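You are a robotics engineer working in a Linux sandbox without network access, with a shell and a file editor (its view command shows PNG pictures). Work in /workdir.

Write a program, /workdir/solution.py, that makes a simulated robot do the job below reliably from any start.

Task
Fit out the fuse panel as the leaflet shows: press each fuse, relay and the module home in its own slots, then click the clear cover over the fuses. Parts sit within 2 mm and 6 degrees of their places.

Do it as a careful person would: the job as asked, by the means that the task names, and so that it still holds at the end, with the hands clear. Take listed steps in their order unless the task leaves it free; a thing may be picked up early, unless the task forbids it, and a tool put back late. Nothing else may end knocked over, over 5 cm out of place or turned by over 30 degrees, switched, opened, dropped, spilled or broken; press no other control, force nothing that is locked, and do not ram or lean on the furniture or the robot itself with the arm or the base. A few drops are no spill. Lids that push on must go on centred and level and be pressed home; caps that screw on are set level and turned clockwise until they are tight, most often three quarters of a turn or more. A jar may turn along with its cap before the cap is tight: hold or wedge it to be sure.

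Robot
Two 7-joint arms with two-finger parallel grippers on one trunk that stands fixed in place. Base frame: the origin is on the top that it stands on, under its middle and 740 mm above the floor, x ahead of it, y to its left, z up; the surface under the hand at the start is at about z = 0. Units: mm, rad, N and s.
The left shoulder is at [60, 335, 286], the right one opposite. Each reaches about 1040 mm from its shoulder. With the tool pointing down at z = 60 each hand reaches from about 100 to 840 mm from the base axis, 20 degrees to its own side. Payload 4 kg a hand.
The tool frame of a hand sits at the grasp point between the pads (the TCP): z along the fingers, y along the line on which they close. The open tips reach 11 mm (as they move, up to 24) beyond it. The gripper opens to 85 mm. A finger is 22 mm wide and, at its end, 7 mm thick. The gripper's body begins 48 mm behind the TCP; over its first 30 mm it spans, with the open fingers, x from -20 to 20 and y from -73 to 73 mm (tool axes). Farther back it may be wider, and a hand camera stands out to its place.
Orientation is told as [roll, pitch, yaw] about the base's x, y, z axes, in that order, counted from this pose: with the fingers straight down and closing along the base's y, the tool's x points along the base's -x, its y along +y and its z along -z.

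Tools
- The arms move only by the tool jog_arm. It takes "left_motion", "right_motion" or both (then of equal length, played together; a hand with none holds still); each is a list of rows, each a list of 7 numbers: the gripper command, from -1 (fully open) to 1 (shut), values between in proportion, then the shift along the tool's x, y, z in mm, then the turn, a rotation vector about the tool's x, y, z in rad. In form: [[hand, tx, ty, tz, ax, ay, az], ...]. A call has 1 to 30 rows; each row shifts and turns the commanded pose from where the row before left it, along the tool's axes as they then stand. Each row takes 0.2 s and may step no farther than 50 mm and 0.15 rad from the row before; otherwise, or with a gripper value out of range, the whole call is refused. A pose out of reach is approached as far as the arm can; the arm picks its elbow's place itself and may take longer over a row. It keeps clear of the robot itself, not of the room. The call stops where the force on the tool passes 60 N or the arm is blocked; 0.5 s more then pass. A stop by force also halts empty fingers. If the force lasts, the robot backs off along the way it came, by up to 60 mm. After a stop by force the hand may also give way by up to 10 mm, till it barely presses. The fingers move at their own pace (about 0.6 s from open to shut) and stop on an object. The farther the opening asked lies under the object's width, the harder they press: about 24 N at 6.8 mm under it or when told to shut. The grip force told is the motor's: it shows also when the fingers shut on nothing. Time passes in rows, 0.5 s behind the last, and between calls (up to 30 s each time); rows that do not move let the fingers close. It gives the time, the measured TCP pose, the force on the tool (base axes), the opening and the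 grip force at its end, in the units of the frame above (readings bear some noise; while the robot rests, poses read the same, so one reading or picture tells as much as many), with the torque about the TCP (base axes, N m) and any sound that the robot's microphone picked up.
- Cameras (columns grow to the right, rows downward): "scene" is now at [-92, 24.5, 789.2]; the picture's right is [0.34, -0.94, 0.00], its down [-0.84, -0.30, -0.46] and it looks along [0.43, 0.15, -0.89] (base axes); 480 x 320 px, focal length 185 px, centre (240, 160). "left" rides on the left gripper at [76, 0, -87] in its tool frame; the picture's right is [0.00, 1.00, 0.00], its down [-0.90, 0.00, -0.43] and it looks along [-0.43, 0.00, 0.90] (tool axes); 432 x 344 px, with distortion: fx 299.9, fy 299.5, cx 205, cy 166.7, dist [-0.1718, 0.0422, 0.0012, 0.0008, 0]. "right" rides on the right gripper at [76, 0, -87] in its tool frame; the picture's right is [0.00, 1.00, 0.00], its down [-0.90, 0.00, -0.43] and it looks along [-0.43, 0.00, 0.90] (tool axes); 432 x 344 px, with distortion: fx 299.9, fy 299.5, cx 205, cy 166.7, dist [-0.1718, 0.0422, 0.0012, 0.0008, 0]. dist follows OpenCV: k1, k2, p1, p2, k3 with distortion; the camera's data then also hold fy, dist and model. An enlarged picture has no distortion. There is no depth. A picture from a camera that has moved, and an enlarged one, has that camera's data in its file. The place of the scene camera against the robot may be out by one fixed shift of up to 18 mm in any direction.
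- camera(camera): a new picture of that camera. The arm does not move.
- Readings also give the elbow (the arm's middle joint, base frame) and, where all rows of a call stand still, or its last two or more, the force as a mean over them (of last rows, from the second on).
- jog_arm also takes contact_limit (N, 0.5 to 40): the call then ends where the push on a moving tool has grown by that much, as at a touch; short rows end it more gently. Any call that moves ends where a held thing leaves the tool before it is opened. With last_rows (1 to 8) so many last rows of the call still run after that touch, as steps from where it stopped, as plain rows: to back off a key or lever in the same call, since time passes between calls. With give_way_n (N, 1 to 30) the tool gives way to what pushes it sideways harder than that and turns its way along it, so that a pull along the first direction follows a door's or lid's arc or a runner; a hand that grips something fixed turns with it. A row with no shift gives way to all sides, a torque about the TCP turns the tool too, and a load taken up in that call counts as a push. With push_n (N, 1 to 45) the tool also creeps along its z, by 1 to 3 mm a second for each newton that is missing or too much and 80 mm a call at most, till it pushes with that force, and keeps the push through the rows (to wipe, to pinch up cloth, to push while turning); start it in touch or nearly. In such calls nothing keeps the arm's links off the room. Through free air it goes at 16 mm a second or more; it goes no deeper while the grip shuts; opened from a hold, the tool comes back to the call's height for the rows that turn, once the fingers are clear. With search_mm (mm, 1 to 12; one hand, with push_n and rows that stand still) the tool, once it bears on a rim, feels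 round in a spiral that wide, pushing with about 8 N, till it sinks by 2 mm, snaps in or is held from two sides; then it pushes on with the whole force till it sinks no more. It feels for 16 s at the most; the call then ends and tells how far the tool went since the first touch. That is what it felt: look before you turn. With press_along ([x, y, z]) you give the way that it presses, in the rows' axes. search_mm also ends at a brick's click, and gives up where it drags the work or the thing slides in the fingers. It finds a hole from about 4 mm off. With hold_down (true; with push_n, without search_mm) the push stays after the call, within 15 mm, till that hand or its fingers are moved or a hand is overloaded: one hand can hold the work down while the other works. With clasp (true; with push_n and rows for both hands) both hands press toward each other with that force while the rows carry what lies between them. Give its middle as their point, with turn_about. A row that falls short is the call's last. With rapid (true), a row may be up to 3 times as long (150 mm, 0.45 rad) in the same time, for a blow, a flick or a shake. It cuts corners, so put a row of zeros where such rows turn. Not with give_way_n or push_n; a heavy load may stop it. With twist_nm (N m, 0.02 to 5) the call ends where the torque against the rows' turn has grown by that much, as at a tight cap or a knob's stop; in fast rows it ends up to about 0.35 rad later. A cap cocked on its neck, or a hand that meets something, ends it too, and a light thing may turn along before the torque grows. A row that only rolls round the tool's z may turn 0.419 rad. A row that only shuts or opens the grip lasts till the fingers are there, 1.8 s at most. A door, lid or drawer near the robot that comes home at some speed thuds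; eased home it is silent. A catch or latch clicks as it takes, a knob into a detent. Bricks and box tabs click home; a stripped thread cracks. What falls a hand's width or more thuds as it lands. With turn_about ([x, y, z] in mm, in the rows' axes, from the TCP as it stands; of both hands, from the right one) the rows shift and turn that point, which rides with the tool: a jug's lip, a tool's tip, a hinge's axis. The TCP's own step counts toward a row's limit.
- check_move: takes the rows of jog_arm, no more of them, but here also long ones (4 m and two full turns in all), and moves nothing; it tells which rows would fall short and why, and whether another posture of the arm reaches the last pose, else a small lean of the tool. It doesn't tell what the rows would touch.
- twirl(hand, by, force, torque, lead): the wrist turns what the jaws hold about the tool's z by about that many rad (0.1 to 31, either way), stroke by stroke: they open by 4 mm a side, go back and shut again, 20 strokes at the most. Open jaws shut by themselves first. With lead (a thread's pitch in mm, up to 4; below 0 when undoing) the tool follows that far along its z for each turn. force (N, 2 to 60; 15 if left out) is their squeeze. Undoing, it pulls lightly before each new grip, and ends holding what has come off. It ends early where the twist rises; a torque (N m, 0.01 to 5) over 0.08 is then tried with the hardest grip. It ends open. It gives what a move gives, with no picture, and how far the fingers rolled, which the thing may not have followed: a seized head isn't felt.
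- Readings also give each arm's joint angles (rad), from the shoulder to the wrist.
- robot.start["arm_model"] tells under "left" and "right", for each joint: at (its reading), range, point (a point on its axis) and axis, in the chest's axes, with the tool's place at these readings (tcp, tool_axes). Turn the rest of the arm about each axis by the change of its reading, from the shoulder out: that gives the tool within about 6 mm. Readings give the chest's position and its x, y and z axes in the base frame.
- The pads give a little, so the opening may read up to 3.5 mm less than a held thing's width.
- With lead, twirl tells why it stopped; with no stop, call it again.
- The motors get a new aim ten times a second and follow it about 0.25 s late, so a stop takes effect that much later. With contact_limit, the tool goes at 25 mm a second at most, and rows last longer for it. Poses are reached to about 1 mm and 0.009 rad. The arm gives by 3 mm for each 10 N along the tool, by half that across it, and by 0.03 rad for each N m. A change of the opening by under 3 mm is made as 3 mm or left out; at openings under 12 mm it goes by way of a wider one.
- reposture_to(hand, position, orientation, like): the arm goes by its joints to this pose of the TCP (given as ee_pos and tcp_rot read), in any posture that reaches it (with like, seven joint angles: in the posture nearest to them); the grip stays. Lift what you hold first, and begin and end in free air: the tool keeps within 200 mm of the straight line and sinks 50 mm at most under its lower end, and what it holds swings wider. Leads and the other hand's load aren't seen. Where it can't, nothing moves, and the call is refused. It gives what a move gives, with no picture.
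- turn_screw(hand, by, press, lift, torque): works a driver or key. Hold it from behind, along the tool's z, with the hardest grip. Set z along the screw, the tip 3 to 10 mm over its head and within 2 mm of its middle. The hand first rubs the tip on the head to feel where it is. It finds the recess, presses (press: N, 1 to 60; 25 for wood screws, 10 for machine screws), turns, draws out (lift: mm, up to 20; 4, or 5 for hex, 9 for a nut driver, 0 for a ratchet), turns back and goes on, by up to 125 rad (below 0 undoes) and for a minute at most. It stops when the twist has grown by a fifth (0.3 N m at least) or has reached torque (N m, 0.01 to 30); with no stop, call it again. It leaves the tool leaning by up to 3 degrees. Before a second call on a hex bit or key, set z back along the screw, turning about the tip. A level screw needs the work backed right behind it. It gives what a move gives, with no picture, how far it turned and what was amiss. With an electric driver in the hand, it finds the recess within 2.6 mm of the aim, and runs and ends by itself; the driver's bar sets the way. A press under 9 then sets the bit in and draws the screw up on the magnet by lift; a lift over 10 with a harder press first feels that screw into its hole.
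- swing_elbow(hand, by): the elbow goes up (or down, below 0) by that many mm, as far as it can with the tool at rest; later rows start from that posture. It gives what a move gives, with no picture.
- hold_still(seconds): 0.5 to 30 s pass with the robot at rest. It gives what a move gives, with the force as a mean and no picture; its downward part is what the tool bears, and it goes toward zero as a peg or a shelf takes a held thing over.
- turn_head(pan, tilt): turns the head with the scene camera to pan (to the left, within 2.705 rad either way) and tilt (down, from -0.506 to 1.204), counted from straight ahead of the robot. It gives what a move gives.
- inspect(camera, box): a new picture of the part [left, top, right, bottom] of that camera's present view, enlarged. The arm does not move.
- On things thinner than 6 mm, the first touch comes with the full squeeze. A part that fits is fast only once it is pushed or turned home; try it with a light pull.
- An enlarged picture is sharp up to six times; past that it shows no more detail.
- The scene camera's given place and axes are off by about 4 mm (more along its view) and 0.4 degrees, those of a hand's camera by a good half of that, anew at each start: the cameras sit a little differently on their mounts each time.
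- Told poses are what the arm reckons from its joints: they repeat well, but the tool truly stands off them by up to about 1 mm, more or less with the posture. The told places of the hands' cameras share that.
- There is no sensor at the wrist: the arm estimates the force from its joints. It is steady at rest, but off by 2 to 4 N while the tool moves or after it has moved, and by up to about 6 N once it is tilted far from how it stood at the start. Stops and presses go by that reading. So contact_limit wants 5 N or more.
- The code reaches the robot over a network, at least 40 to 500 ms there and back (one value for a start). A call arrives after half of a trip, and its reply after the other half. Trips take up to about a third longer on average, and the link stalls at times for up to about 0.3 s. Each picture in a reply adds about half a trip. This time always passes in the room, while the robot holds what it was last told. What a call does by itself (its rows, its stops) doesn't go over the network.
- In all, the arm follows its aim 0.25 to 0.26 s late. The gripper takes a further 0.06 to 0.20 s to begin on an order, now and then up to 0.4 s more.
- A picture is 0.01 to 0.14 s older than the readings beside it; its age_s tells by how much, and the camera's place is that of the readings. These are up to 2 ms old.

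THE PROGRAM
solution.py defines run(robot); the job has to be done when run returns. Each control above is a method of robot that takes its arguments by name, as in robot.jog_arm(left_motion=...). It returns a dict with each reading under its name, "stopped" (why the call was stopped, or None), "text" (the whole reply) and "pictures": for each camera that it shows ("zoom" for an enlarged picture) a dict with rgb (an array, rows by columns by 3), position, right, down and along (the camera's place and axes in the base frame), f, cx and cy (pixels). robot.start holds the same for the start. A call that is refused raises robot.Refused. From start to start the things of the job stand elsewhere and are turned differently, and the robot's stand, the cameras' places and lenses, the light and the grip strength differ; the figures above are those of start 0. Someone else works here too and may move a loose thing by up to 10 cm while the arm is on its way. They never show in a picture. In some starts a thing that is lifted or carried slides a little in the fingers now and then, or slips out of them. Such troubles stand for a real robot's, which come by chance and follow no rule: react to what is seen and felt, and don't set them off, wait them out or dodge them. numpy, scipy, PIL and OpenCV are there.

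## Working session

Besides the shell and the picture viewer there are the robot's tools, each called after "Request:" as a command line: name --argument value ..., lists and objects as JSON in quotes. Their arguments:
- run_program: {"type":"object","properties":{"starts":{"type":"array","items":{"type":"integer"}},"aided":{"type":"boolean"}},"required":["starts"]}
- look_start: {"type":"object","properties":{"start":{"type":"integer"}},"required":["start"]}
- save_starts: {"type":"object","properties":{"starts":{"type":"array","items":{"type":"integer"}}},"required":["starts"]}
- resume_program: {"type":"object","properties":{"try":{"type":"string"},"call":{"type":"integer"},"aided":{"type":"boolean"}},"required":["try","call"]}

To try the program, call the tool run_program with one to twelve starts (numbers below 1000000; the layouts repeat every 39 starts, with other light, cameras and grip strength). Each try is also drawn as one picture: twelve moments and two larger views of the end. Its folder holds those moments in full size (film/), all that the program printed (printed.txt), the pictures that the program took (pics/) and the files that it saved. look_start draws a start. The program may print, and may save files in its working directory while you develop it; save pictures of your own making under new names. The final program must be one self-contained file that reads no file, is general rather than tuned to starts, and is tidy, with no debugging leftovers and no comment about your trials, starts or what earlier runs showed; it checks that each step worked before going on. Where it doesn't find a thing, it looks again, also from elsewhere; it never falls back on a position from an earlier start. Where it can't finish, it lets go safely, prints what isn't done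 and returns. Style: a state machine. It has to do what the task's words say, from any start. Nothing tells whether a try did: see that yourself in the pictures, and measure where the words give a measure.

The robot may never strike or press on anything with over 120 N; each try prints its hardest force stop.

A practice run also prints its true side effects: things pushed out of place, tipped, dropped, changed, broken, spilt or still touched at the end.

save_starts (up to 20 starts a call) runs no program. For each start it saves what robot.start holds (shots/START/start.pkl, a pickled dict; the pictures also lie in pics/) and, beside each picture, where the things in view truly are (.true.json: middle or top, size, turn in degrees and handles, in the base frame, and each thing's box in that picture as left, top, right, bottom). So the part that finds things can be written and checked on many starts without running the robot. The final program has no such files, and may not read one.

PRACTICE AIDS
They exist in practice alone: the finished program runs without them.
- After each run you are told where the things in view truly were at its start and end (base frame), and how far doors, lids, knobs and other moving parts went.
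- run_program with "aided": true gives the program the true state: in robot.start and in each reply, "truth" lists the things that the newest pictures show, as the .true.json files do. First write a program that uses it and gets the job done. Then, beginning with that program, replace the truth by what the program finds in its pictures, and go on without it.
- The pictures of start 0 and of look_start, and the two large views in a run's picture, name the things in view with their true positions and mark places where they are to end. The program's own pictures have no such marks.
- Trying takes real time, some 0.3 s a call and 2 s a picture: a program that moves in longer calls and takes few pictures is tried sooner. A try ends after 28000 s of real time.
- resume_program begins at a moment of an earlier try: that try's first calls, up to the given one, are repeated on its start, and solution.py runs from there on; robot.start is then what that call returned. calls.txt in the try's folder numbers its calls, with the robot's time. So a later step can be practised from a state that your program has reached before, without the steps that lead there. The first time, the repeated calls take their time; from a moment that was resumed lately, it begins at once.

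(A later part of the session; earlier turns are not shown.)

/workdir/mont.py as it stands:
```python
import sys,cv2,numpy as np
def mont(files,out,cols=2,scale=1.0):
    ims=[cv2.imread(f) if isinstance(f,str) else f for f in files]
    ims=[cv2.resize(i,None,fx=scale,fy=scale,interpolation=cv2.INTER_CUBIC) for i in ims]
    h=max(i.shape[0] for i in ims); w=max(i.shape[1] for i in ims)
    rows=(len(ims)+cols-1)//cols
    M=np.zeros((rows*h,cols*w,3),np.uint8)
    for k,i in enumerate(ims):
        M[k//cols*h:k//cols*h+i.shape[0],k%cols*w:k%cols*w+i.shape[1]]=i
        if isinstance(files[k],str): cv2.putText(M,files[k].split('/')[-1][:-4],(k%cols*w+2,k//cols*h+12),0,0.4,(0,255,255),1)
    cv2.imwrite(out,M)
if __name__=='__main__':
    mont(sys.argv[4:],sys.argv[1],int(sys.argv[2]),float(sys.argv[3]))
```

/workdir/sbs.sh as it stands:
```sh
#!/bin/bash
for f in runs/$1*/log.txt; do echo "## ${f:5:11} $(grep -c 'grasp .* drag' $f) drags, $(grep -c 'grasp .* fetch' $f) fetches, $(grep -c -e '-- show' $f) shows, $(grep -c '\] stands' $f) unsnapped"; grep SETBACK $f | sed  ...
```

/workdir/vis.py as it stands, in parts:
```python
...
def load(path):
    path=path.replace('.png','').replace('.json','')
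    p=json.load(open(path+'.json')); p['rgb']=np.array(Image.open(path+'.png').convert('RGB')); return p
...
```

Request:
run_program --starts '[49,50,55,51,52,53,54,58]' --aided true

```text
start 49: the program ran to its end; ended at 1097 s after 824 calls; force stops 0; side effects: none; picture: runs/031_start49/film.png
truly, at the start (base frame, mm): yellow fuse middle [387.0, 340.0, 2.0], turned 65.0 degrees; purple fuse middle [305.0, 442.0, 2.0], turned 5.0 degrees; black relay middle [135.0, -67.0, 14.0], turned -107.0 degrees; blue relay middle [365.0, -175.0, 14.0], turned -68.0 degrees; black relay middle [134.0, -173.0, 14.0], turned -87.0 degrees; flasher relay middle [413.0, 37.0, 15.0], turned -74.0 degrees; ignition module middle [441.0, 127.0, 12.0], turned -41.0 degrees; fuse cover middle [389.0, 229.0, 18.0], turned -165.0 degrees; ignition holder middle [377.0, -52.0, 7.0], turned -90.0 degrees; relay holder middle [264.0, -62.0, 7.0], turned -90.0 degrees; fuse panel leaflet middle [612.0, 233.0, 133.0], turned -86.0 degrees; red banded input gear middle [312.0, -252.0, 10.0], turned -90.0 degrees; fuse holder middle [268.0, 333.0, 7.0], turned -90.0 degrees; input shaft middle [442.0, -325.0, 59.0], turned -90.0 degrees; yellow banded input gear middle [357.0, -317.0, 10.0], turned -90.0 degrees; blue banded input gear middle [267.0, -322.0, 10.0], turned -90.0 degrees
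truly, at the end (base frame, mm): red fuse middle [260.0, 210.0, 32.0], turned 90.0 degrees; orange fuse middle [260.0, 183.0, 32.0], turned 90.0 degrees; green fuse middle [260.0, 156.0, 32.0], turned 90.0 degrees; yellow fuse middle [234.0, 210.0, 32.0], turned 90.0 degrees; blue fuse middle [234.0, 183.0, 32.0], turned -90.0 degrees; purple fuse middle [234.0, 156.0, 32.0], turned 90.0 degrees; black relay middle [307.0, 118.0, 30.0], turned -90.0 degrees; blue relay middle [307.0, 164.0, 30.0], turned -90.0 degrees; black relay middle [307.0, 210.0, 30.0], turned -90.0 degrees; flasher relay middle [307.0, 68.0, 34.0], turned -90.0 degrees; ignition module middle [249.0, 82.0, 39.0], turned -90.0 degrees; fuse cover middle [245.0, 183.0, 40.0], turned 90.0 degrees; output shaft middle [442.0, -379.0, 59.0], turned -90.0 degrees; blue banded output gear middle [267.0, -707.0, 10.0], turned -90.0 degrees; large knurled nut middle [432.0, -467.0, 8.0], turned 180.0 degrees; white banded output gear middle [372.0, -717.0, 10.0], turned -90.0 degrees
The fuse panel is fitted out.

start 50: the program ran to its end; ended at 1590 s after 990 calls; force stops 0; side effects: none; picture: runs/031_start50/film.png
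truly, at the start (base frame, mm): red fuse middle [385.0, 216.0, 2.0], turned -157.0 degrees; green fuse middle [398.0, 435.0, 2.0], turned 149.0 degrees; purple fuse middle [433.0, 568.0, 2.0], turned 103.0 degrees; black relay middle [460.0, 139.0, 14.0], turned 105.0 degrees; blue relay middle [462.0, 208.0, 14.0], turned -53.0 degrees; black relay middle [434.0, 272.0, 14.0], turned -3.0 degrees; flasher relay middle [444.0, 400.0, 15.0], turned 108.0 degrees; ignition module middle [375.0, 354.0, 12.0], turned -98.0 degrees; fuse panel leaflet middle [615.0, 446.0, 133.0], turned -84.0 degrees; ignition holder middle [377.0, 148.0, 7.0], turned -90.0 degrees; input shaft middle [442.0, -125.0, 59.0], turned -90.0 degrees; red banded input gear middle [312.0, -52.0, 10.0], turned -90.0 degrees; relay holder middle [264.0, 138.0, 7.0], turned -90.0 degrees; yellow banded input gear middle [357.0, -117.0, 10.0], turned -90.0 degrees; output shaft middle [442.0, -179.0, 59.0], turned -90.0 degrees; blue banded input gear middle [267.0, -122.0, 10.0], turned -90.0 degrees
truly, at the end (base frame, mm): orange fuse middle [260.0, 383.0, 32.0], turned -90.0 degrees; green fuse middle [260.0, 356.0, 32.0], turned 90.0 degrees; blue fuse middle [234.0, 383.0, 32.0], turned 90.0 degrees; purple fuse middle [234.0, 356.0, 32.0], turned 90.0 degrees; black relay middle [307.0, 410.0, 30.0], turned -90.0 degrees; blue relay middle [307.0, 364.0, 30.0], turned -90.0 degrees; black relay middle [307.0, 318.0, 30.0], turned -90.0 degrees; flasher relay middle [307.0, 268.0, 34.0], turned -90.0 degrees; ignition module middle [249.0, 282.0, 39.0], turned -90.0 degrees; fuse cover middle [245.0, 383.0, 40.0], turned -90.0 degrees; yellow banded output gear middle [272.0, -612.0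, 10.0], turned -90.0 degrees; fuse holder middle [268.0, 533.0, 7.0], turned -90.0 degrees; blue banded output gear middle [267.0, -507.0, 10.0], turned -90.0 degrees; white banded output gear middle [372.0, -517.0, 10.0], turned -90.0 degrees; bearing plate middle [462.0, -536.0, 6.0], turned -90.0 degrees; fuse panel leaflet middle [615.0, 446.0, 133.0], turned -84.0 degrees
The fuse panel is fitted out.

start 55: the program ran to its end; ended at 1408 s after 881 calls; force stops 0; side effects: none; picture: runs/031_start55/film.png
truly, at the start (base frame, mm): red fuse middle [302.0, 130.0, 8.0], turned 16.0 degrees; orange fuse middle [498.0, 261.0, 2.0], turned -117.0 degrees; blue fuse middle [381.0, 304.0, 2.0], turned -137.0 degrees; purple fuse middle [363.0, 423.0, 2.0], turned -26.0 degrees; black relay middle [466.0, 174.0, 14.0], turned -88.0 degrees; blue relay middle [455.0, 106.0, 14.0], turned 74.0 degrees; black relay middle [95.0, 102.0, 14.0], turned 77.0 degrees; flasher relay middle [470.0, 319.0, 15.0], turned -54.0 degrees; ignition module middle [387.0, 250.0, 12.0], turned -175.0 degrees; ignition holder middle [377.0, 48.0, 7.0], turned -90.0 degrees; relay holder middle [264.0, 38.0, 7.0], turned -90.0 degrees; red banded input gear middle [312.0, -152.0, 10.0], turned -90.0 degrees; input shaft middle [442.0, -225.0, 59.0], turned -90.0 degrees; fuse panel leaflet middle [622.0, 195.0, 133.0], turned -92.0 degrees; yellow banded input gear middle [357.0, -217.0, 10.0], turned -90.0 degrees; fuse holder middle [268.0, 433.0, 7.0], turned -90.0 degrees
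truly, at the end (base frame, mm): red fuse middle [260.0, 310.0, 32.0], turned 90.0 degrees; orange fuse middle [260.0, 283.0, 32.0], turned 90.0 degrees; green fuse middle [260.0, 256.0, 32.0], turned 90.0 degrees; yellow fuse middle [234.0, 310.0, 32.0], turned 90.0 degrees; blue fuse middle [234.0, 283.0, 32.0], turned 90.0 degrees; purple fuse middle [234.0, 256.0, 32.0], turned 90.0 degrees; black relay middle [307.0, 218.0, 30.0], turned -90.0 degrees; blue relay middle [307.0, 264.0, 30.0], turned -90.0 degrees; black relay middle [307.0, 310.0, 30.0], turned -90.0 degrees; flasher relay middle [307.0, 168.0, 34.0], turned -91.0 degrees; ignition module middle [249.0, 182.0, 39.0], turned -90.0 degrees; fuse cover middle [245.0, 283.0, 40.0], turned -90.0 degrees; blue banded output gear middle [267.0, -607.0, 10.0], turned -90.0 degrees; white banded output gear middle [372.0, -617.0, 10.0], turned -90.0 degrees; fuse holder middle [268.0, 433.0, 7.0], turned -90.0 degrees; yellow banded output gear middle [272.0, -712.0, 10.0], turned -90.0 degrees
The fuse panel is fitted out.

start 51: the program ran to its end; ended at 3227 s after 1900 calls; force stops 0; side effects: none; picture: runs/031_start51/film.png
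truly, at the start (base frame, mm): red fuse middle [360.0, 403.0, 2.0], turned -168.0 degrees; orange fuse middle [307.0, 234.0, 2.0], turned 170.0 degrees; blue fuse middle [291.0, 73.0, 6.0], turned 100.0 degrees; purple fuse middle [324.0, 288.0, 2.0], turned 171.0 degrees; black relay middle [360.0, 103.0, 14.0], turned 163.0 degrees; blue relay middle [65.0, -102.0, 14.0], turned -110.0 degrees; black relay middle [129.0, -108.0, 14.0], turned 1.0 degrees; flasher relay middle [314.0, 195.0, 15.0], turned -25.0 degrees; ignition module middle [396.0, 179.0, 12.0], turned 132.0 degrees; fuse panel leaflet middle [545.0, 110.0, 133.0], turned -89.0 degrees; ignition holder middle [327.0, -2.0, 7.0], turned -90.0 degrees; fuse holder middle [218.0, 383.0, 7.0], turned -90.0 degrees; relay holder middle [214.0, -12.0, 7.0], turned -90.0 degrees; red banded input gear middle [262.0, -202.0, 10.0], turned -90.0 degrees; input shaft middle [392.0, -275.0, 59.0], turned -90.0 degrees
truly, at the end (base frame, mm): red fuse middle [210.0, 260.0, 32.0], turned 90.0 degrees; blue fuse middle [331.0, -317.0, 2.0], turned -129.0 degrees; purple fuse middle [184.0, 206.0, 32.0], turned 90.0 degrees; black relay middle [257.0, 168.0, 30.0], turned -90.0 degrees; blue relay middle [257.0, 214.0, 30.0], turned -90.0 degrees; black relay middle [257.0, 260.0, 30.0], turned -89.0 degrees; flasher relay middle [257.0, 118.0, 34.0], turned -90.0 degrees; ignition module middle [199.0, 132.0, 39.0], turned -90.0 degrees; white banded output gear middle [322.0, -667.0, 10.0], turned -90.0 degrees; blue banded output gear middle [217.0, -657.0, 10.0], turned -90.0 degrees; bearing plate middle [412.0, -686.0, 6.0], turned -90.0 degrees; large knurled nut middle [382.0, -417.0, 8.0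], turned 180.0 degrees; output shaft middle [392.0, -329.0, 59.0], turned -90.0 degrees; gearbox leaflet middle [581.0, -492.0, 133.0], turned -90.0 degrees; fuse holder middle [218.0, 383.0, 7.0], turned -90.0 degrees; yellow banded output gear middle [222.0, -762.0, 10.0], turned -90.0 degrees
Not done: blue fuse (IGN 15), fuse cover

start 52: the program ran to its end; ended at 1245 s after 882 calls; force stops 1, the hardest at 66 N; side effects: none; picture: runs/031_start52/film.png
truly, at the start (base frame, mm): red fuse middle [301.0, 628.0, 2.0], turned -21.0 degrees; orange fuse middle [363.0, 455.0, 2.0], turned 128.0 degrees; yellow fuse middle [436.0, 463.0, 2.0], turned -156.0 degrees; blue fuse middle [436.0, 519.0, 2.0], turned -136.0 degrees; black relay middle [171.0, 125.0, 14.0], turned -162.0 degrees; blue relay middle [430.0, 245.0, 14.0], turned 174.0 degrees; black relay middle [345.0, 24.0, 14.0], turned -152.0 degrees; flasher relay middle [366.0, 219.0, 15.0], turned -57.0 degrees; ignition module middle [44.0, 174.0, 12.0], turned 111.0 degrees; fuse cover middle [442.0, 393.0, 18.0], turned -91.0 degrees; ignition holder middle [377.0, 148.0, 7.0], turned -90.0 degrees; input shaft middle [442.0, -125.0, 59.0], turned -90.0 degrees; fuse panel leaflet middle [607.0, 420.0, 133.0], turned -96.0 degrees; fuse holder middle [268.0, 533.0, 7.0], turned -90.0 degrees; relay holder middle [264.0, 138.0, 7.0], turned -90.0 degrees; red banded input gear middle [312.0, -52.0, 10.0], turned -90.0 degrees
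truly, at the end (base frame, mm): red fuse middle [260.0, 410.0, 32.0], turned 90.0 degrees; orange fuse middle [260.0, 383.0, 32.0], turned 90.0 degrees; green fuse middle [260.0, 356.0, 32.0], turned -90.0 degrees; yellow fuse middle [234.0, 410.0, 32.0], turned 90.0 degrees; blue fuse middle [234.0, 383.0, 32.0], turned 90.0 degrees; purple fuse middle [234.0, 356.0, 32.0], turned 90.0 degrees; black relay middle [307.0, 318.0, 30.0], turned -90.0 degrees; blue relay middle [307.0, 364.0, 30.0], turned -91.0 degrees; black relay middle [307.0, 410.0, 30.0], turned -90.0 degrees; flasher relay middle [307.0, 268.0, 34.0], turned -90.0 degrees; ignition module middle [249.0, 282.0, 39.0], turned -90.0 degrees; fuse cover middle [245.0, 383.0, 40.0], turned -90.0 degrees; fuse holder middle [268.0, 533.0, 7.0], turned -90.0 degrees; yellow banded output gear middle [272.0, -612.0, 10.0], turned -90.0 degrees; blue banded output gear middle [267.0, -507.0, 10.0], turned -90.0 degrees; white banded output gear middle [372.0, -517.0, 10.0], turned -90.0 degrees
The fuse panel is fitted out.

start 53: the program ran to its end; ended at 5771 s after 3750 calls; force stops 0; side effects: none; picture: runs/031_start53/film.png
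truly, at the start (base frame, mm): red fuse middle [395.0, 453.0, 2.0], turned 115.0 degrees; orange fuse middle [466.0, 290.0, 2.0], turned 121.0 degrees; green fuse middle [485.0, 224.0, 2.0], turned -10.0 degrees; blue fuse middle [246.0, 92.0, 18.0], turned 90.0 degrees; black relay middle [174.0, -184.0, 14.0], turned -169.0 degrees; blue relay middle [430.0, 33.0, 14.0], turned 37.0 degrees; black relay middle [381.0, 157.0, 14.0], turned 143.0 degrees; flasher relay middle [372.0, 65.0, 15.0], turned -176.0 degrees; ignition module middle [461.0, 149.0, 12.0], turned 99.0 degrees; fuse cover middle [390.0, 266.0, 18.0], turned 45.0 degrees; ignition holder middle [377.0, -52.0, 7.0], turned -90.0 degrees; relay holder middle [264.0, -62.0, 7.0], turned -90.0 degrees; fuse panel leaflet middle [623.0, 168.0, 133.0], turned -94.0 degrees; fuse holder middle [268.0, 333.0, 7.0], turned -90.0 degrees; red scrap tray middle [265.0, 855.0, 13.0], turned -90.0 degrees; red banded input gear middle [312.0, -252.0, 10.0], turned -90.0 degrees
truly, at the end (base frame, mm): red fuse middle [260.0, 210.0, 32.0], turned 90.0 degrees; orange fuse middle [260.0, 183.0, 32.0], turned 90.0 degrees; blue fuse middle [249.0, 92.0, 17.0], turned 90.0 degrees; black relay middle [307.0, 210.0, 30.0], turned -90.0 degrees; blue relay middle [307.0, 164.0, 30.0], turned -90.0 degrees; black relay middle [307.0, 118.0, 30.0], turned -90.0 degrees; flasher relay middle [307.0, 68.0, 34.0], turned -90.0 degrees; ignition module middle [436.0, 133.0, 12.0], turned 6.0 degrees; fuse cover middle [390.0, 266.0, 18.0], turned 45.0 degrees; output shaft middle [442.0, -379.0, 59.0], turned -90.0 degrees; blue banded output gear middle [267.0, -707.0, 10.0], turned -90.0 degrees; large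 knurled nut middle [432.0, -467.0, 8.0], turned 180.0 degrees; white banded output gear middle [372.0, -717.0, 10.0], turned -90.0 degrees; ball bearing middle [347.0, -397.0, 5.0], turned -90.0 degrees; ball bearing middle [272.0, -397.0, 5.0], turned -90.0 degrees; input shaft middle [442.0, -325.0, 59.0], turned -90.0 degrees
Not done: blue fuse (IGN 15), ignition module, fuse cover

start 54: the program ran to its end; ended at 1134 s after 848 calls; force stops 0; side effects: none; picture: runs/031_start54/film.png
truly, at the start (base frame, mm): yellow fuse middle [66.0, 233.0, 2.0], turned 107.0 degrees; blue fuse middle [28.0, 154.0, 2.0], turned 113.0 degrees; purple fuse middle [362.0, 392.0, 2.0], turned 87.0 degrees; black relay middle [368.0, -141.0, 14.0], turned 24.0 degrees; blue relay middle [473.0, 0.0, 14.0], turned 162.0 degrees; black relay middle [79.0, -75.0, 14.0], turned -92.0 degrees; flasher relay middle [474.0, -80.0, 15.0], turned -39.0 degrees; ignition module middle [456.0, 122.0, 12.0], turned -114.0 degrees; fuse cover middle [424.0, 257.0, 18.0], turned 178.0 degrees; ignition holder middle [377.0, -52.0, 7.0], turned -90.0 degrees; relay holder middle [264.0, -62.0, 7.0], turned -90.0 degrees; fuse holder middle [268.0, 333.0, 7.0], turned -90.0 degrees; red banded input gear middle [312.0, -252.0, 10.0], turned -90.0 degrees; fuse panel leaflet middle [634.0, 195.0, 133.0], turned -89.0 degrees; input shaft middle [442.0, -325.0, 59.0], turned -90.0 degrees; yellow banded input gear middle [357.0, -317.0, 10.0], turned -90.0 degrees
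truly, at the end (base frame, mm): red fuse middle [260.0, 210.0, 32.0], turned 90.0 degrees; orange fuse middle [260.0, 183.0, 32.0], turned 90.0 degrees; green fuse middle [260.0, 156.0, 32.0], turned -90.0 degrees; blue fuse middle [234.0, 183.0, 32.0], turned 90.0 degrees; purple fuse middle [234.0, 156.0, 32.0], turned 90.0 degrees; black relay middle [307.0, 210.0, 30.0], turned -90.0 degrees; blue relay middle [307.0, 164.0, 30.0], turned -90.0 degrees; black relay middle [307.0, 118.0, 30.0], turned -91.0 degrees; flasher relay middle [307.0, 68.0, 34.0], turned -90.0 degrees; ignition module middle [249.0, 82.0, 39.0], turned -90.0 degrees; fuse cover middle [245.0, 183.0, 40.0], turned -90.0 degrees; output shaft middle [442.0, -379.0, 59.0], turned -90.0 degrees; blue banded output gear middle [267.0, -707.0, 10.0], turned -90.0 degrees; large knurled nut middle [432.0, -467.0, 8.0], turned 180.0 degrees; white banded output gear middle [372.0, -717.0, 10.0], turned -90.0 degrees; ball bearing middle [347.0, -397.0, 5.0], turned -90.0 degrees
The fuse panel is fitted out.

start 58: the program ran to its end; ended at 1128 s after 743 calls; force stops 0; side effects: none; picture: runs/031_start58/film.png
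truly, at the start (base frame, mm): orange fuse middle [387.0, 252.0, 2.0], turned 45.0 degrees; green fuse middle [374.0, 150.0, 2.0], turned -173.0 degrees; blue fuse middle [455.0, 57.0, 2.0], turned -4.0 degrees; black relay middle [401.0, 96.0, 14.0], turned -167.0 degrees; blue relay middle [109.0, 52.0, 14.0], turned 64.0 degrees; black relay middle [427.0, 155.0, 14.0], turned 22.0 degrees; flasher relay middle [453.0, -22.0, 15.0], turned 114.0 degrees; ignition module middle [418.0, -153.0, 12.0], turned 47.0 degrees; fuse cover middle [447.0, 342.0, 18.0], turned 81.0 degrees; ignition holder middle [377.0, -52.0, 7.0], turned -90.0 degrees; relay holder middle [264.0, -62.0, 7.0], turned -90.0 degrees; fuse panel leaflet middle [597.0, 148.0, 133.0], turned -90.0 degrees; red banded input gear middle [312.0, -252.0, 10.0], turned -90.0 degrees; fuse holder middle [268.0, 333.0, 7.0], turned -90.0 degrees; input shaft middle [442.0, -325.0, 59.0], turned -90.0 degrees; yellow banded input gear middle [357.0, -317.0, 10.0], turned -90.0 degrees
truly, at the end (base frame, mm): red fuse middle [260.0, 209.0, 32.0], turned -90.0 degrees; orange fuse middle [260.0, 183.0, 32.0], turned 90.0 degrees; green fuse middle [260.0, 156.0, 32.0], turned 90.0 degrees; blue fuse middle [234.0, 183.0, 32.0], turned 90.0 degrees; purple fuse middle [234.0, 156.0, 32.0], turned 90.0 degrees; black relay middle [307.0, 210.0, 30.0], turned -90.0 degrees; blue relay middle [307.0, 164.0, 30.0], turned -90.0 degrees; black relay middle [307.0, 118.0, 30.0], turned -90.0 degrees; flasher relay middle [307.0, 68.0, 34.0], turned -90.0 degrees; ignition module middle [249.0, 82.0, 39.0], turned -90.0 degrees; fuse cover middle [245.0, 183.0, 40.0], turned 90.0 degrees; output shaft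 middle [442.0, -379.0, 59.0], turned -90.0 degrees; blue banded output gear middle [267.0, -707.0, 10.0], turned -90.0 degrees; large knurled nut middle [432.0, -467.0, 8.0], turned 180.0 degrees; white banded output gear middle [372.0, -717.0, 10.0], turned -90.0 degrees; ball bearing middle [347.0, -397.0, 5.0], turned -90.0 degrees
The fuse panel is fitted out.
```

```bash
cd /workdir && ./sbs.sh 031 | uniq -f1 -c | cut -c1-170; cat lg.sh sheet.py
```

```text
      1 ## 031_start49 2 drags, 3 fetches, 3 shows, 0 unsnapped
      1 [327] blue fuse put_down the right DROP@12
      1 [500] black relay hand_over the left DROP@7
      1 ## 031_start50 0 drags, 7 fetches, 5 shows, 0 unsnapped
      1 [107] red fuse hand_over the left DROP@11
      1 [117] red fuse pick the part is no longer there
      1 [157] red fuse hand_over the left DROP@5
      1 [239] orange fuse hand_over the left DROP@26
      1 [284] orange fuse hand_over the left DROP@16
      1 [479] blue fuse hand_over the left DROP@17
      1 [497] blue fuse hand_over the left DROP@16
      1 [536] blue fuse hand_over the left DROP@10
      1 [926] fuse cover show the left DROP@12
      1 ## 031_start51 5 drags, 10 fetches, 1 shows, 0 unsnapped
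      1 [100] red fuse hand_over the left DROP@26
      2 [221] orange fuse hand_over the left DROP@23
      1 [282] orange fuse hand_over the left DROP@12
      1 [358] orange fuse pick the part is no longer there
      1 [563] yellow fuse hand_over too little of the part stands out of the fingers
      1 [653] blue fuse approach there is no way to take the part
      1 [706] blue fuse hand_over the left DROP@6
      3 [963] blue fuse approach there is no way to take the part
      1 [1256] blue fuse pick the fingers did not shut on the part
      1 [1541] blue fuse seek the part is nowhere to be seen
      1 ## 031_start52 0 drags, 3 fetches, 4 shows, 2 unsnapped
      1 [212] green fuse plug the right DROP@16
      1 [712] ignition module press_home the push was stopped (stopped in row 9 (left hand): the force on the tool passed its limit at 66 N (the rea
      1 ## 031_start53 3 drags, 5 fetches, 32 shows, 28 unsnapped
      1 [149] orange fuse hand_over the other hand did not shut on the part
      4 [317] blue fuse pick the fingers did not shut on the part
      1 [955] blue fuse seek the part is nowhere to be seen
      2 [1152] blue fuse pick the part is no longer there
      2 [1702] ignition module plug the part sits badly in the fingers
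      2 [1899] ignition module measure the part can't be made out in the fingers
      4 [2062] ignition module plug something is in the way over the seat
      1 [2454] ignition module plug the part sits badly in the fingers
      4 [2518] ignition module plug something is in the way over the seat
      1 [2852] ignition module plug the part sits badly in the fingers
      1 [2949] ignition module plug something is in the way over the seat
      1 [3060] ignition module plug the part sits badly in the fingers
      5 [3125] ignition module plug something is in the way over the seat
      1 [3476] ignition module plug the part sits badly in the fingers
      1 [3581] ignition module measure the part can't be made out in the fingers
      1 [3694] ignition module plug the part sits badly in the fingers
      1 ## 031_start54 1 drags, 5 fetches, 2 shows, 0 unsnapped
      1 [205] orange fuse plug the part sits badly in the fingers
      1 [296] green fuse hand_over the right DROP@3
      1 ## 031_start55 2 drags, 6 fetches, 1 shows, 0 unsnapped
      1 ## 031_start58 0 drags, 3 fetches, 2 shows, 1 unsnapped
#!/bin/bash
# lg.sh run from to [extra-exclude]
awk -v a=${2:-0} -v b=${3:-999999} '{n=substr($1,2)+0; if(n>=a&&n<=b)print}' runs/$1/log.txt | grep -v -E "^\[[0-9]*\] (--|no )|force on the tool changed|> heard${4:+|$4}" | sed -e 's/  */ /g; s/\[ /[/g' | cut -c1-170
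"""sheet.py run ids [run ids ...] [cols [scale]] -> v/a.png"""
import sys,glob,cv2
from mont import mont
a=sys.argv[1:]; ims=[]
while a and 'start' in a[0]:
    d=glob.glob('/workdir/runs/'+a[0])[0]
    for r in a[1].split(','):
        for i in range(int(r.split('-')[0]),int(r.split('-')[-1])+1):
            im=cv2.imread(f'{d}/n{i:03d}.jpg')
            if im is not None: ims.append(im)
    a=a[2:]
mont(ims,'/workdir/v/a.png',int(a[0]) if a else 4,float(a[1]) if len(a)>1 else 0.9)
```

```bash
cd /workdir && ./lg.sh 031_start53 0 60 'left|right' | grep -E "FOUND|panel" ; ./lg.sh 031_start53 270 420 | head -90
```

```text
[18] scene panel #0 s=0.87 k=0.88 [275.29 130.63 -5.08 -0.06 0.16 -0.36]
[23] panel #2 s=0.81 k=0.83 [274.49 138.01 0.34 0.03 -0. -0.19]
[27] FOUND fuse purple [264.62 0.56 209. ] p=0.93 [109. 220. 3.] #3 s=0.89 k=0.91 [108.27 225.3 4.69 61.76 70.3 -65.22]
[28] FOUND fuse yellow [52.54 0.82 207. ] p=0.78 [154. 214. 3.] #4 s=0.83 k=0.65 [156.28 219.07 4.95 89.78 57.38 -82.84]
[38] FOUND relay grey [40. 0.1 59. ] p=0.30 [385. 154. 14.] #11 s=0.77 k=0.77 [374.59 161.46 14.64 -48.67 94.56 -96.37]
[39] FOUND cover grey [41.05 0.21 92. ] p=0.20 [390. 266. 19.] #12 s=0.83 k=0.77 [390.39 266.53 0.26 1.38 -0.16 -44.85]
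[43] FOUND fuse green [130.91 0.73 75. ] p=0.73 [484. 221. 3.] #13 s=0.87 k=0.90 [485.55 227.08 2.94 73.69 63.43 -79.09]
[44] FOUND fuse orange [27.92 0.81 124. ] p=0.57 [469. 291. 3.] #14 s=0.80 k=0.00 [462.39 288.91 0.18 -21.02 83.81 26.56]
[45] FOUND module orange [18.71 0.6 156. ] p=0.35 [466. 150. 13.] #15 s=0.78 k=0.80 [443.73 145.73 10.51 -121.16 -10.97 -124.06]
[52] FOUND fuse blue [216.76 0.8 178. ] p=0.13 [248. 88. 29.] #16 s=0.70 k=0.00 [246.62 92.36 16.11 -13.58 -1.3 178.92]
[54] FOUND flasher grey [150. 0.03 79. ] p=0.28 [372. 60. 15.] #18 s=0.81 k=0.66 [371.72 77.2 15.05 12.43 120.21 -118.63]
[55] FOUND relay blue [219.2 0.66 113. ] p=1.29 [427. 30. 14.] #19 s=0.80 k=0.75 [436.89 37.91 13.98 -47.33 -96.01 95.82]
[272] held right yellow [46.11 0.77 132.5 ] #66 s=0.89 k=0.88 [-0.57 -0.01 -0.84 -0.03 -2.48 -0.03]
[275] meet -0.25 [0.79 0.9 0.47 1.72 -1.45 1.23 -0.94] [-0.27 0.74 -0.21 1.89 -0.66 1.06 0.4 ]
[277] taker pads #67 s=0.90 k=0.00 [0.74 -0.4 0.78 -0. -0.01 -0.01]
[277] giver pads #68 s=0.76 k=0.00 [0.13 0.16 -0.58 -0. -0. -0. ]
[277] held right yellow [45.28 0.75 142. ] #69 s=0.83 k=0.83 [0.81 -0.02 0.59 0.07 -0.23 -0.08]
[279] taken 6.5 None 5.6 [1.5 -2.2 -1.5] [0.4 -0.2 -1.4]
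[283] taker pads #70 s=0.81 k=0.00 [0.82 -0.23 0.36 0. 0.02 -0.01]
[283] held left yellow [46.47 0.8 128. ] #71 s=0.87 k=0.90 [-0.05 -0.3 -0.61 0.12 0.02 -0.03]
[283] own ref c=0.73 #72 s=0.77 k=0.55 [0.02 0.3 -0.29 0.87 -0.02 -0.03]
[289] own c=0.83/0.73 #73 s=0.81 k=0.60 [0. 0. 0. 0. 0. 0.]
[290] panel #74 s=0.87 k=0.76 [0.29 0.58 0.5 0.03 0.11 0.06]
[292] own c=0.82/0.73 #75 s=0.78 k=0.47 [0. 0. 0. 0. 0. 0.]
[293] panel #76 s=0.84 k=0.64 [-0.07 -0.03 -0.01 0.04 -0.01 0.03]
[295] off [0.42 -0.23 9.73 0.03 -0.3 -0. ] 5.9 [0.75 0.42 -0.13 2.42 0.43 0.54 0.3 ]
[296] push 17 [0.64 0.25 -0.26] [-0.6 4.2 17. ] ['snap']
[302] touch -0.03 ['snap']
[303] push 25 [1.09 -0.84 -0.89] [1.4 1.9 22.5] ['snap']
[305] pressed -0.63 ['snap']
[305] ===== blue fuse (IGN 15)
[308] grasp right plug 0 4.4 16.4 0.4
[311] above #77 s=0.85 k=0.00 [3.79 -0.29 -2.32 3.84 0.29 0.57]
[316] width 0.0 [-0.6 -0.2 1. ] 18.5 [-0.29 0.07 -0.31] [1.57 0.72 0.45 1.82 -0.2 0.66 -2.63]
[317] SETBACK blue fuse (IGN 15) pick the fingers did not shut on the part
[319] ===== blue fuse (IGN 15)
[327] FOUND fuse blue [217.01 0.91 118. ] p=0.29 [251. 94. 32.] #79 s=0.79 k=0.00 [246.92 92.22 19.65 -7.07 21.72 0.7 ]
[328] grasp right plug 0 4.4 16.4 0.4
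[331] above #80 s=0.80 k=0.00 [1.34 -1.67 -13.58 5.35 -29.35 -1.08]
[332] ===== blue fuse (IGN 15)
[333] grasp right drag 9 0 0.0 0.0
[336] above #81 s=0.77 k=0.00 [1.84 1.65 2.52 0.57 -1.16 -0.03]
[339] drag [15. 0. 0.]
[342] ===== blue fuse (IGN 15)
[350] FOUND fuse blue [216.52 0.81 114. ] p=0.17 [252. 96. 35.] #83 s=0.75 k=0.00 [251.56 95.05 27.91 -4.51 1.79 1.43]
[351] grasp right plug 0 4.4 16.4 0.4
[354] above #84 s=0.48 k=0.51 [2.92 -10.63 -0.85 1.52 -129.28 -125.14]
[355] ===== blue fuse (IGN 15)
[356] grasp right fetch 8.69 4.4 16.4 0.9
[359] above #85 s=0.48 k=0.51 [-0.21 -0.81 1.48 1.39 -0.11 -0.42]
[364] width 0.0 [-0.5 -1.3 5.1] 20.9 [0.29 -0.05 -2.14] [0.99 0.81 -0.29 1.6 0.31 0.92 0.19]
[365] SETBACK blue fuse (IGN 15) pick the fingers did not shut on the part
[367] ===== blue fuse (IGN 15)
[388] FOUND fuse blue [218.18 0.78 184. ] p=0.94 [253. 93. 29.] #94 s=0.78 k=0.00 [245.93 91.56 22.29 -5.39 61.38 -1.3 ]
[389] grasp right fetch 5.37 18.3 30.3 0.4
[392] above #95 s=0.72 k=0.00 [1.78 -1.04 -4.16 -0.29 -2.64 -3.79]
[397] width 0.0 [-0.5 -0.9 -0.7] 21.3 [0.06 0.46 -0.25] [1.85 0.84 0.51 1.81 0.3 0.66 -1.69]
[398] SETBACK blue fuse (IGN 15) pick the fingers did not shut on the part
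[400] ===== blue fuse (IGN 15)
```

```bash
cd /workdir && python sheet.py 031_start53 2,16,77,79,80,81,83,84,94,95 4 0.9
```

```text
(no output)
```

View /workdir/v/a.png

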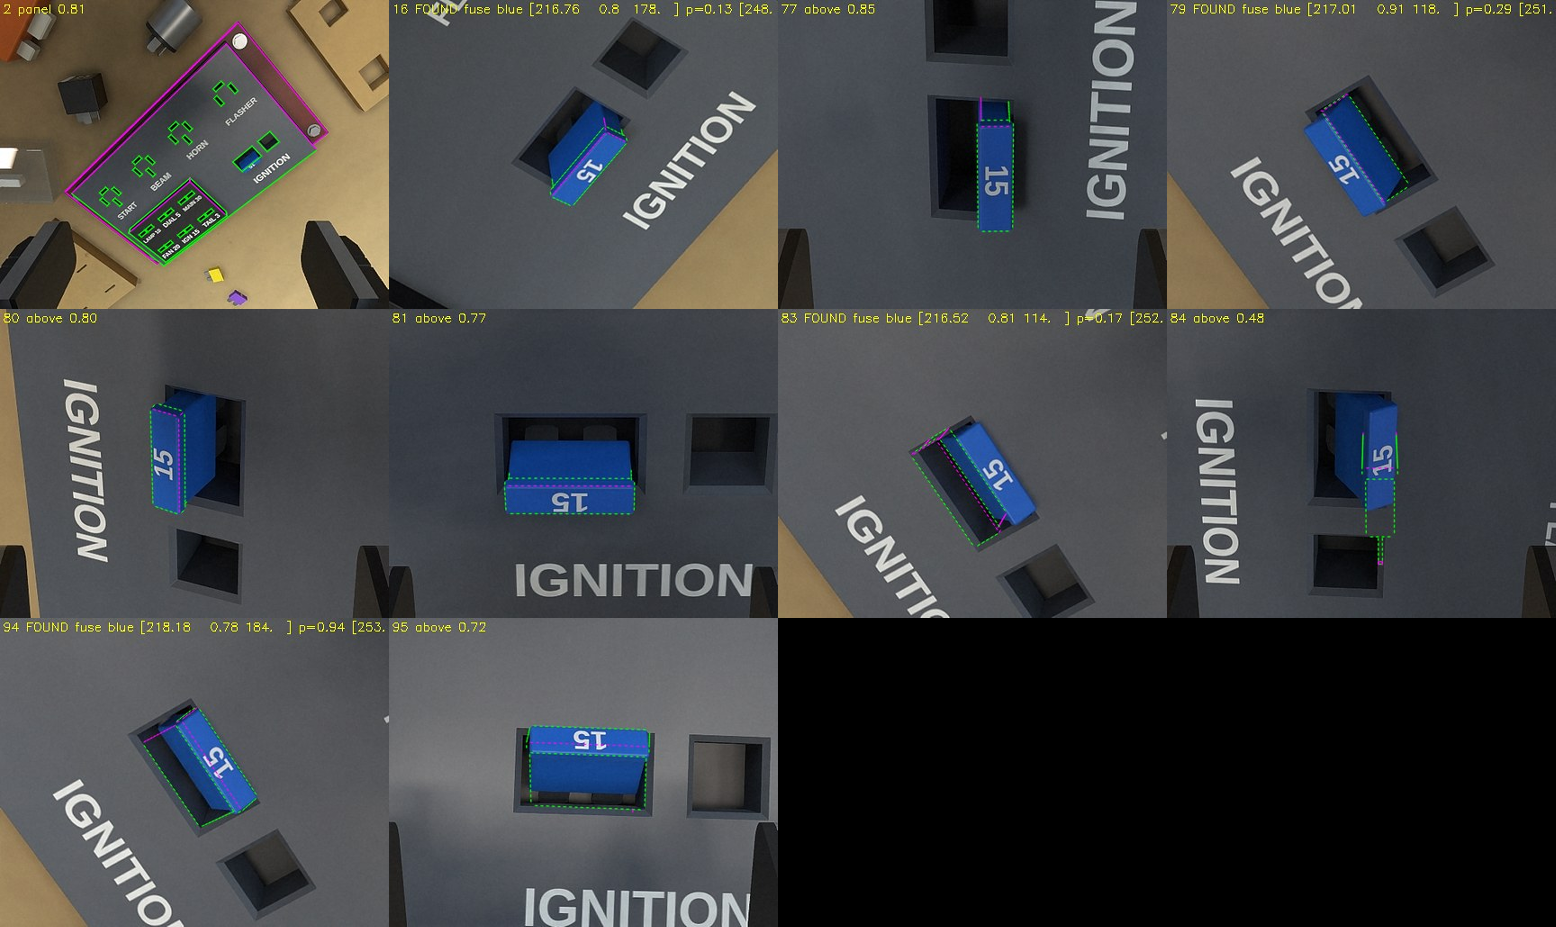

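```bash
cd /workdir && cat tr.py | head -30; python - <<'E'
import json,glob
for s in range(20):
    seen={}
    for f in glob.glob(f'shots/{s}/pics/*.true.json'):
        d=json.load(open(f))
        d=d if isinstance(d,list) else d.get('things',d)
        for t in d:
            seen[(t['name'],tuple(round(x) for x in t.get('centre',t.get('middle'))))]=t
    out=[]
    for (n,c),t in seen.items():
        z={'fuse':2,'relay':14,'module':12,'cover':18}.get(n.split()[-1])
        if n=='flasher relay': z=15
        if z and abs(c[2]-z)>1: out.append((n,c))
    print(s,out)
E
```

```text
import json,glob,sys
s=sys.argv[1]; seen={}
for f in glob.glob(f'shots/{s}/pics/*.true.json'):
    d=json.load(open(f)); d=d if isinstance(d,list) else d.get('things',d)
    for t in d:
        if 'fuse' in t['name'] or 'relay' in t['name']: seen[t['name']]=t.get('centre') or t.get('middle')
print(seen)
0 []
1 []
2 []
3 [('green fuse', (231, 226, 8))]
4 [('green fuse', (250, 204, 6))]
5 []
6 []
7 [('ignition module', (314, -401, 31))]
8 []
9 []
10 []
11 []
12 [('blue fuse', (291, 73, 6))]
13 []
14 [('blue fuse', (246, 92, 18))]
15 []
16 [('red fuse', (302, 130, 8))]
17 []
18 []
19 []
```

```bash
cd /workdir && ./lg.sh 031_start51 590 1300 'pads' | head -120
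```

```text
[593] held left yellow [42.41 0.91 96. ] #143 s=0.90 k=0.89 [-1.48 -0.03 -1.82 -0.09 -1.15 -0.06]
[596] meet 0 [0.19 0.83 0.61 2.08 -1. 1.41 -0.57] [0.39 0.83 -0.33 1.75 -1.05 0.68 0.12]
[598] held left yellow [47.47 0.83 110. ] #146 s=0.83 k=0.85 [1.37 -0. 1.03 0.01 -0.39 -0.07]
[600] taken 5.5 None 5.2 [3.4 3.2 -2.4] [-0.6 1. 0.9]
[604] held right yellow [40.17 0.87 132. ] #148 s=0.73 k=0.83 [-0.05 0.43 0.67 -0.25 0.01 0.04]
[604] own ref c=0.75 #149 s=0.73 k=0.56 [0.02 -0.27 -1.43 1.3 -0.01 -0.01]
[610] own c=0.57/0.75 #150 s=0.62 k=0.57 [0. 0. 0. 0. 0. 0.]
[611] panel #151 s=0.68 k=0.38 [0.36 -0.48 -0.99 -0.1 -0.02 0.07]
[613] own c=0.55/0.75 #152 s=0.56 k=0.23 [0. 0. 0. 0. 0. 0.]
[614] panel #153 s=0.72 k=0.49 [0.13 -0.07 0.01 -0. -0. 0.06]
[616] off [-0.45 -0.35 8.94 0.22 0.16 0.13] 6.24 [1.37 0.91 0.02 1.21 -0.02 1.01 0.23]
[617] push 17 [0.8 0.34 0.69] [-0.2 0.3 16.4] ['snap']
[623] touch 0.75 ['snap']
[624] push 25 [-0.66 0.1 -0.05] [1.5 -3. 23.1] ['snap']
[626] pressed 0.55 ['snap']
[626] ===== blue fuse (IGN 15)
[630] grasp left fetch 6.37 18.3 30.3 0.45
[633] above #154 s=0.83 k=0.61 [-0.33 -1.54 -1.13 -2.01 3.14 3.84]
[634] ===== blue fuse (IGN 15)
[637] grasp right fetch 7.27 18.3 30.3 0.38
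[640] above #155 s=0.90 k=0.79 [-1.01 -0.09 2.19 -0.07 -0.69 0.13]
[645] width 19.2 [0.7 -0.5 -0.7] 21.4 [-0.35 -0.9 -0.86] [1.04 0.76 0.1 1.78 -0.25 0.62 -0.58]
[653] ===== blue fuse (IGN 15)
[653] SETBACK blue fuse (IGN 15) approach there is no way to take the part
[655] ===== blue fuse (IGN 15)
[659] FOUND fuse orange [28.7 0.76 121. ] p=0.51 [184. 23. 20.] #156 s=0.82 k=0.00 [183.76 27.31 10.54 22.46 -21.39 88.17]
[689] FOUND fuse blue [218.56 0.77 189.5 ] p=1.44 [353. -112. 3.] #168 s=0.79 k=0.82 [348.36 -116.05 1.02 -27.21 85. 26.89]
[695] grasp left offer 1 18.3 30.3 0.32
[698] above #172 s=0.90 k=0.90 [-1.37 -0.12 -0.34 0.3 -0.35 0.43]
[703] width 18.4 [-0.3 0.2 1. ] 22.1 [0.17 -0.39 -0.69] [0.94 0.85 -0.15 1.54 0.22 0.75 1.34]
[706] SETBACK blue fuse (IGN 15) hand_over the left hand did not get where it was sent (stopped in row 6 (left hand): the held thing left the tool; the commanded pose is 
[708] ===== blue fuse (IGN 15)
[858] FOUND cover grey [36.92 0.36 179. ] p=0.00 [190. 80. 59.] #249 s=0.58 k=0.80 [189.56 62.8 62.71 -75.85 79.71 65.69]
[917] untwist left [1.28 -0.13 1.94 1.68 0.13 1.42 -0.05]
[918] untwisted [0.19 0.09 1.03 1.68 -0.07 1.42 0.16]
[938] FOUND fuse orange [30.81 0.74 100. ] p=0.44 [248. -42. 26.] #291 s=0.65 k=0.00 [246.25 -37.51 16.44 14.15 24. -86.9 ]
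[951] FOUND fuse red [6.14 0.52 121. ] p=0.13 [283. 100. 11.] #298 s=0.66 k=0.00 [277.72 99.8 5.63 -1.42 59.9 -0.54]
[963] FOUND fuse blue [32.17 0.64 108. ] p=0.00 [170. -57. 3.] #307 s=0.57 k=0.61 [168.17 -51.02 2.93 55.32 77.06 -54.41]
[963] SETBACK blue fuse (IGN 15) approach there is no way to take the part
[965] ===== blue fuse (IGN 15)
[1069] FOUND fuse blue [31.58 0.42 91. ] p=0.07 [161. 142. 10.] #343 s=0.60 k=0.59 [161.42 141.8 12.99 0.24 179.3 -1.81]
[1071] untwist left [0.4 0.17 1.37 1.68 -0.17 1.43 0.29]
[1072] untwisted [-0.16 0.08 0.67 1.67 -0.05 1.41 0.13]
[1072] SETBACK blue fuse (IGN 15) approach there is no way to take the part
[1072] ===== blue fuse (IGN 15)
[1084] FOUND fuse blue [330. 0.08 48. ] p=0.00 [273. 93. 16.] #346 s=0.70 k=0.66 [273.96 93.24 16.4 -124.94 -124.65 -5.41]
[1087] grasp right drag 10.3 0 0.0 0.0
[1090] above #347 s=0.69 k=0.00 [9.78 5.5 9.96 0.03 -63.38 -0.07]
[1091] ===== blue fuse (IGN 15)
[1091] SETBACK blue fuse (IGN 15) approach there is no way to take the part
[1093] ===== blue fuse (IGN 15)
[1196] FOUND fuse blue [90. 0.05 167. ] p=0.38 [396. 164. 31.] #384 s=0.59 k=0.81 [394.72 163.22 19.3 2.04 -2.02 -135.54]
[1199] grasp right plug 0 4.4 16.4 0.4
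[1202] above #385 s=0.65 k=0.00 [-1.03 7.29 4.14 -1.23 3.27 -0.66]
[1203] ===== blue fuse (IGN 15)
[1204] grasp right plug 0 4.4 16.4 0.4
[1207] above #386 s=0.46 k=0.41 [-1. -1.46 3.81 0.03 177.68 -2.46]
[1208] ===== blue fuse (IGN 15)
[1209] grasp right fetch 8.37 18.3 30.3 0.79
[1213] above #387 s=0.55 k=0.00 [-9.23 -9.02 18.23 -174.78 7.36 -19.59]
[1214] ===== blue fuse (IGN 15)
[1218] grasp left fetch 8.37 18.3 30.3 0.34
[1221] above #388 s=0.53 k=0.41 [-6.95 0.63 19.38 177.89 -4.72 10.32]
[1222] ===== blue fuse (IGN 15)
[1225] grasp right fetch 8.37 18.3 30.3 0.88
[1229] above #389 s=0.49 k=0.36 [-7.04 0.11 10.28 125.32 2.58 128.35]
[1230] ===== blue fuse (IGN 15)
[1235] grasp left offer 1 18.3 30.3 0.4
[1238] above #390 s=0.81 k=0.00 [8.24 -0.19 17.52 -172.47 9.79 23.06]
[1239] ===== blue fuse (IGN 15)
[1240] grasp left drag 9 0 0.0 0.0
[1243] above #391 s=0.52 k=0.00 [-16.01 8.23 0.91 -7.03 -72.28 -0.57]
[1244] ===== blue fuse (IGN 15)
[1247] grasp right plug 0 4.4 16.4 0.4
[1250] above #392 s=0.48 k=0.00 [-3.25 -7.56 -0.95 -0.64 -1.93 -0.03]
[1255] width 0.0 [1.2 -0.4 0.7] 17.3 [0.85 -0.37 -0.58] [0.68 1.11 -0.72 1.03 0.64 1.29 1.02]
[1256] SETBACK blue fuse (IGN 15) pick the fingers did not shut on the part
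[1258] ===== blue fuse (IGN 15)
```

```bash
cd /workdir && ls runs/031_start51/ | grep -v "^n[0-9]" ; grep -E "^ *(70[3-9]|71[0-2])\b" runs/031_start51/calls.txt | cut -c1-400; awk '{n=substr($1,2)+0; if(n>=700&&n<=712)print}' runs/031_start51/log.txt | cut -c1-400
```

```text
calls.txt
film
film.png
log.txt
pics
printed.txt
solution.py
views.pkl
703 1173.3 s jog_arm
704 1175.4 s jog_arm
705 1176.2 s check_move
706 1178.2 s jog_arm
707 1179.7 s jog_arm
708 1181.8 s jog_arm
709 1182.2 s check_move
710 1185.5 s jog_arm
711 1185.9 s inspect
712 1186.5 s inspect
[703] width 18.4 [-0.3  0.2  1. ] 22.1 [ 0.17 -0.39 -0.69] [ 0.94  0.85 -0.15  1.54  0.22  0.75  1.34]
[704] -- hand_over
[706]    > heard: thud | stopped in row 6 (left hand): the held thing left the tool; the commanded pose is now the measured one
[706] SETBACK blue fuse (IGN 15) hand_over the left hand did not get where it was sent (stopped in row 6 (left hand): the held thing left the tool; the commanded pose is now the measured one)
[706] -- recover
[708] -- choose
[708] ===== blue fuse (IGN 15)
[708] -- seek
[712] no fuse orange [30.91  0.7  94.  ] p=-0.00 [250.  17.  17.] #173 s=0.37 k=0.22 [243.9   17.29  16.57  -0.99  91.73  -0.18]
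```

```bash
cd /workdir && ls runs/031_start51/film; python - <<'E'
import cv2,glob
from mont import mont
fs=sorted(glob.glob('/workdir/runs/031_start51/film/*'))
print([ (f.split('/')[-1],cv2.imread(f).shape) for f in fs if f.endswith('png')])
E
./lg.sh 031_start51 640 712 | head -40; grep -n "blue fuse" runs/031_start51/pics/*.true.json 2>/dev/null | head -3; ls runs/031_start51/pics | head
```

```text
00_0s.png
01_57s.png
02_139s.png
03_299s.png
04_580s.png
05_804s.png
06_1106s.png
07_1509s.png
08_2067s.png
09_2415s.png
10_2820s.png
11_3227s.png
[('00_0s.png', (400, 640, 3)), ('01_57s.png', (400, 640, 3)), ('02_139s.png', (400, 640, 3)), ('03_299s.png', (400, 640, 3)), ('04_580s.png', (400, 640, 3)), ('05_804s.png', (400, 640, 3)), ('06_1106s.png', (400, 640, 3)), ('07_1509s.png', (400, 640, 3)), ('08_2067s.png', (400, 640, 3)), ('09_2415s.png', (400, 640, 3)), ('10_2820s.png', (400, 640, 3)), ('11_3227s.png', (400, 640, 3))]
[640] above #155 s=0.90 k=0.79 [-1.01 -0.09 2.19 -0.07 -0.69 0.13]
[645] width 19.2 [0.7 -0.5 -0.7] 21.4 [-0.35 -0.9 -0.86] [1.04 0.76 0.1 1.78 -0.25 0.62 -0.58]
[653] ===== blue fuse (IGN 15)
[653] SETBACK blue fuse (IGN 15) approach there is no way to take the part
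[655] ===== blue fuse (IGN 15)
[659] FOUND fuse orange [28.7 0.76 121. ] p=0.51 [184. 23. 20.] #156 s=0.82 k=0.00 [183.76 27.31 10.54 22.46 -21.39 88.17]
[689] FOUND fuse blue [218.56 0.77 189.5 ] p=1.44 [353. -112. 3.] #168 s=0.79 k=0.82 [348.36 -116.05 1.02 -27.21 85. 26.89]
[695] grasp left offer 1 18.3 30.3 0.32
[698] above #172 s=0.90 k=0.90 [-1.37 -0.12 -0.34 0.3 -0.35 0.43]
[703] width 18.4 [-0.3 0.2 1. ] 22.1 [0.17 -0.39 -0.69] [0.94 0.85 -0.15 1.54 0.22 0.75 1.34]
[706] SETBACK blue fuse (IGN 15) hand_over the left hand did not get where it was sent (stopped in row 6 (left hand): the held thing left the tool; the commanded pose is 
[708] ===== blue fuse (IGN 15)
000_left.json
000_left.png
000_right.json
000_right.png
000_scene.json
000_scene.png
004_zoom.json
004_zoom.png
006_zoom.json
006_zoom.png
```

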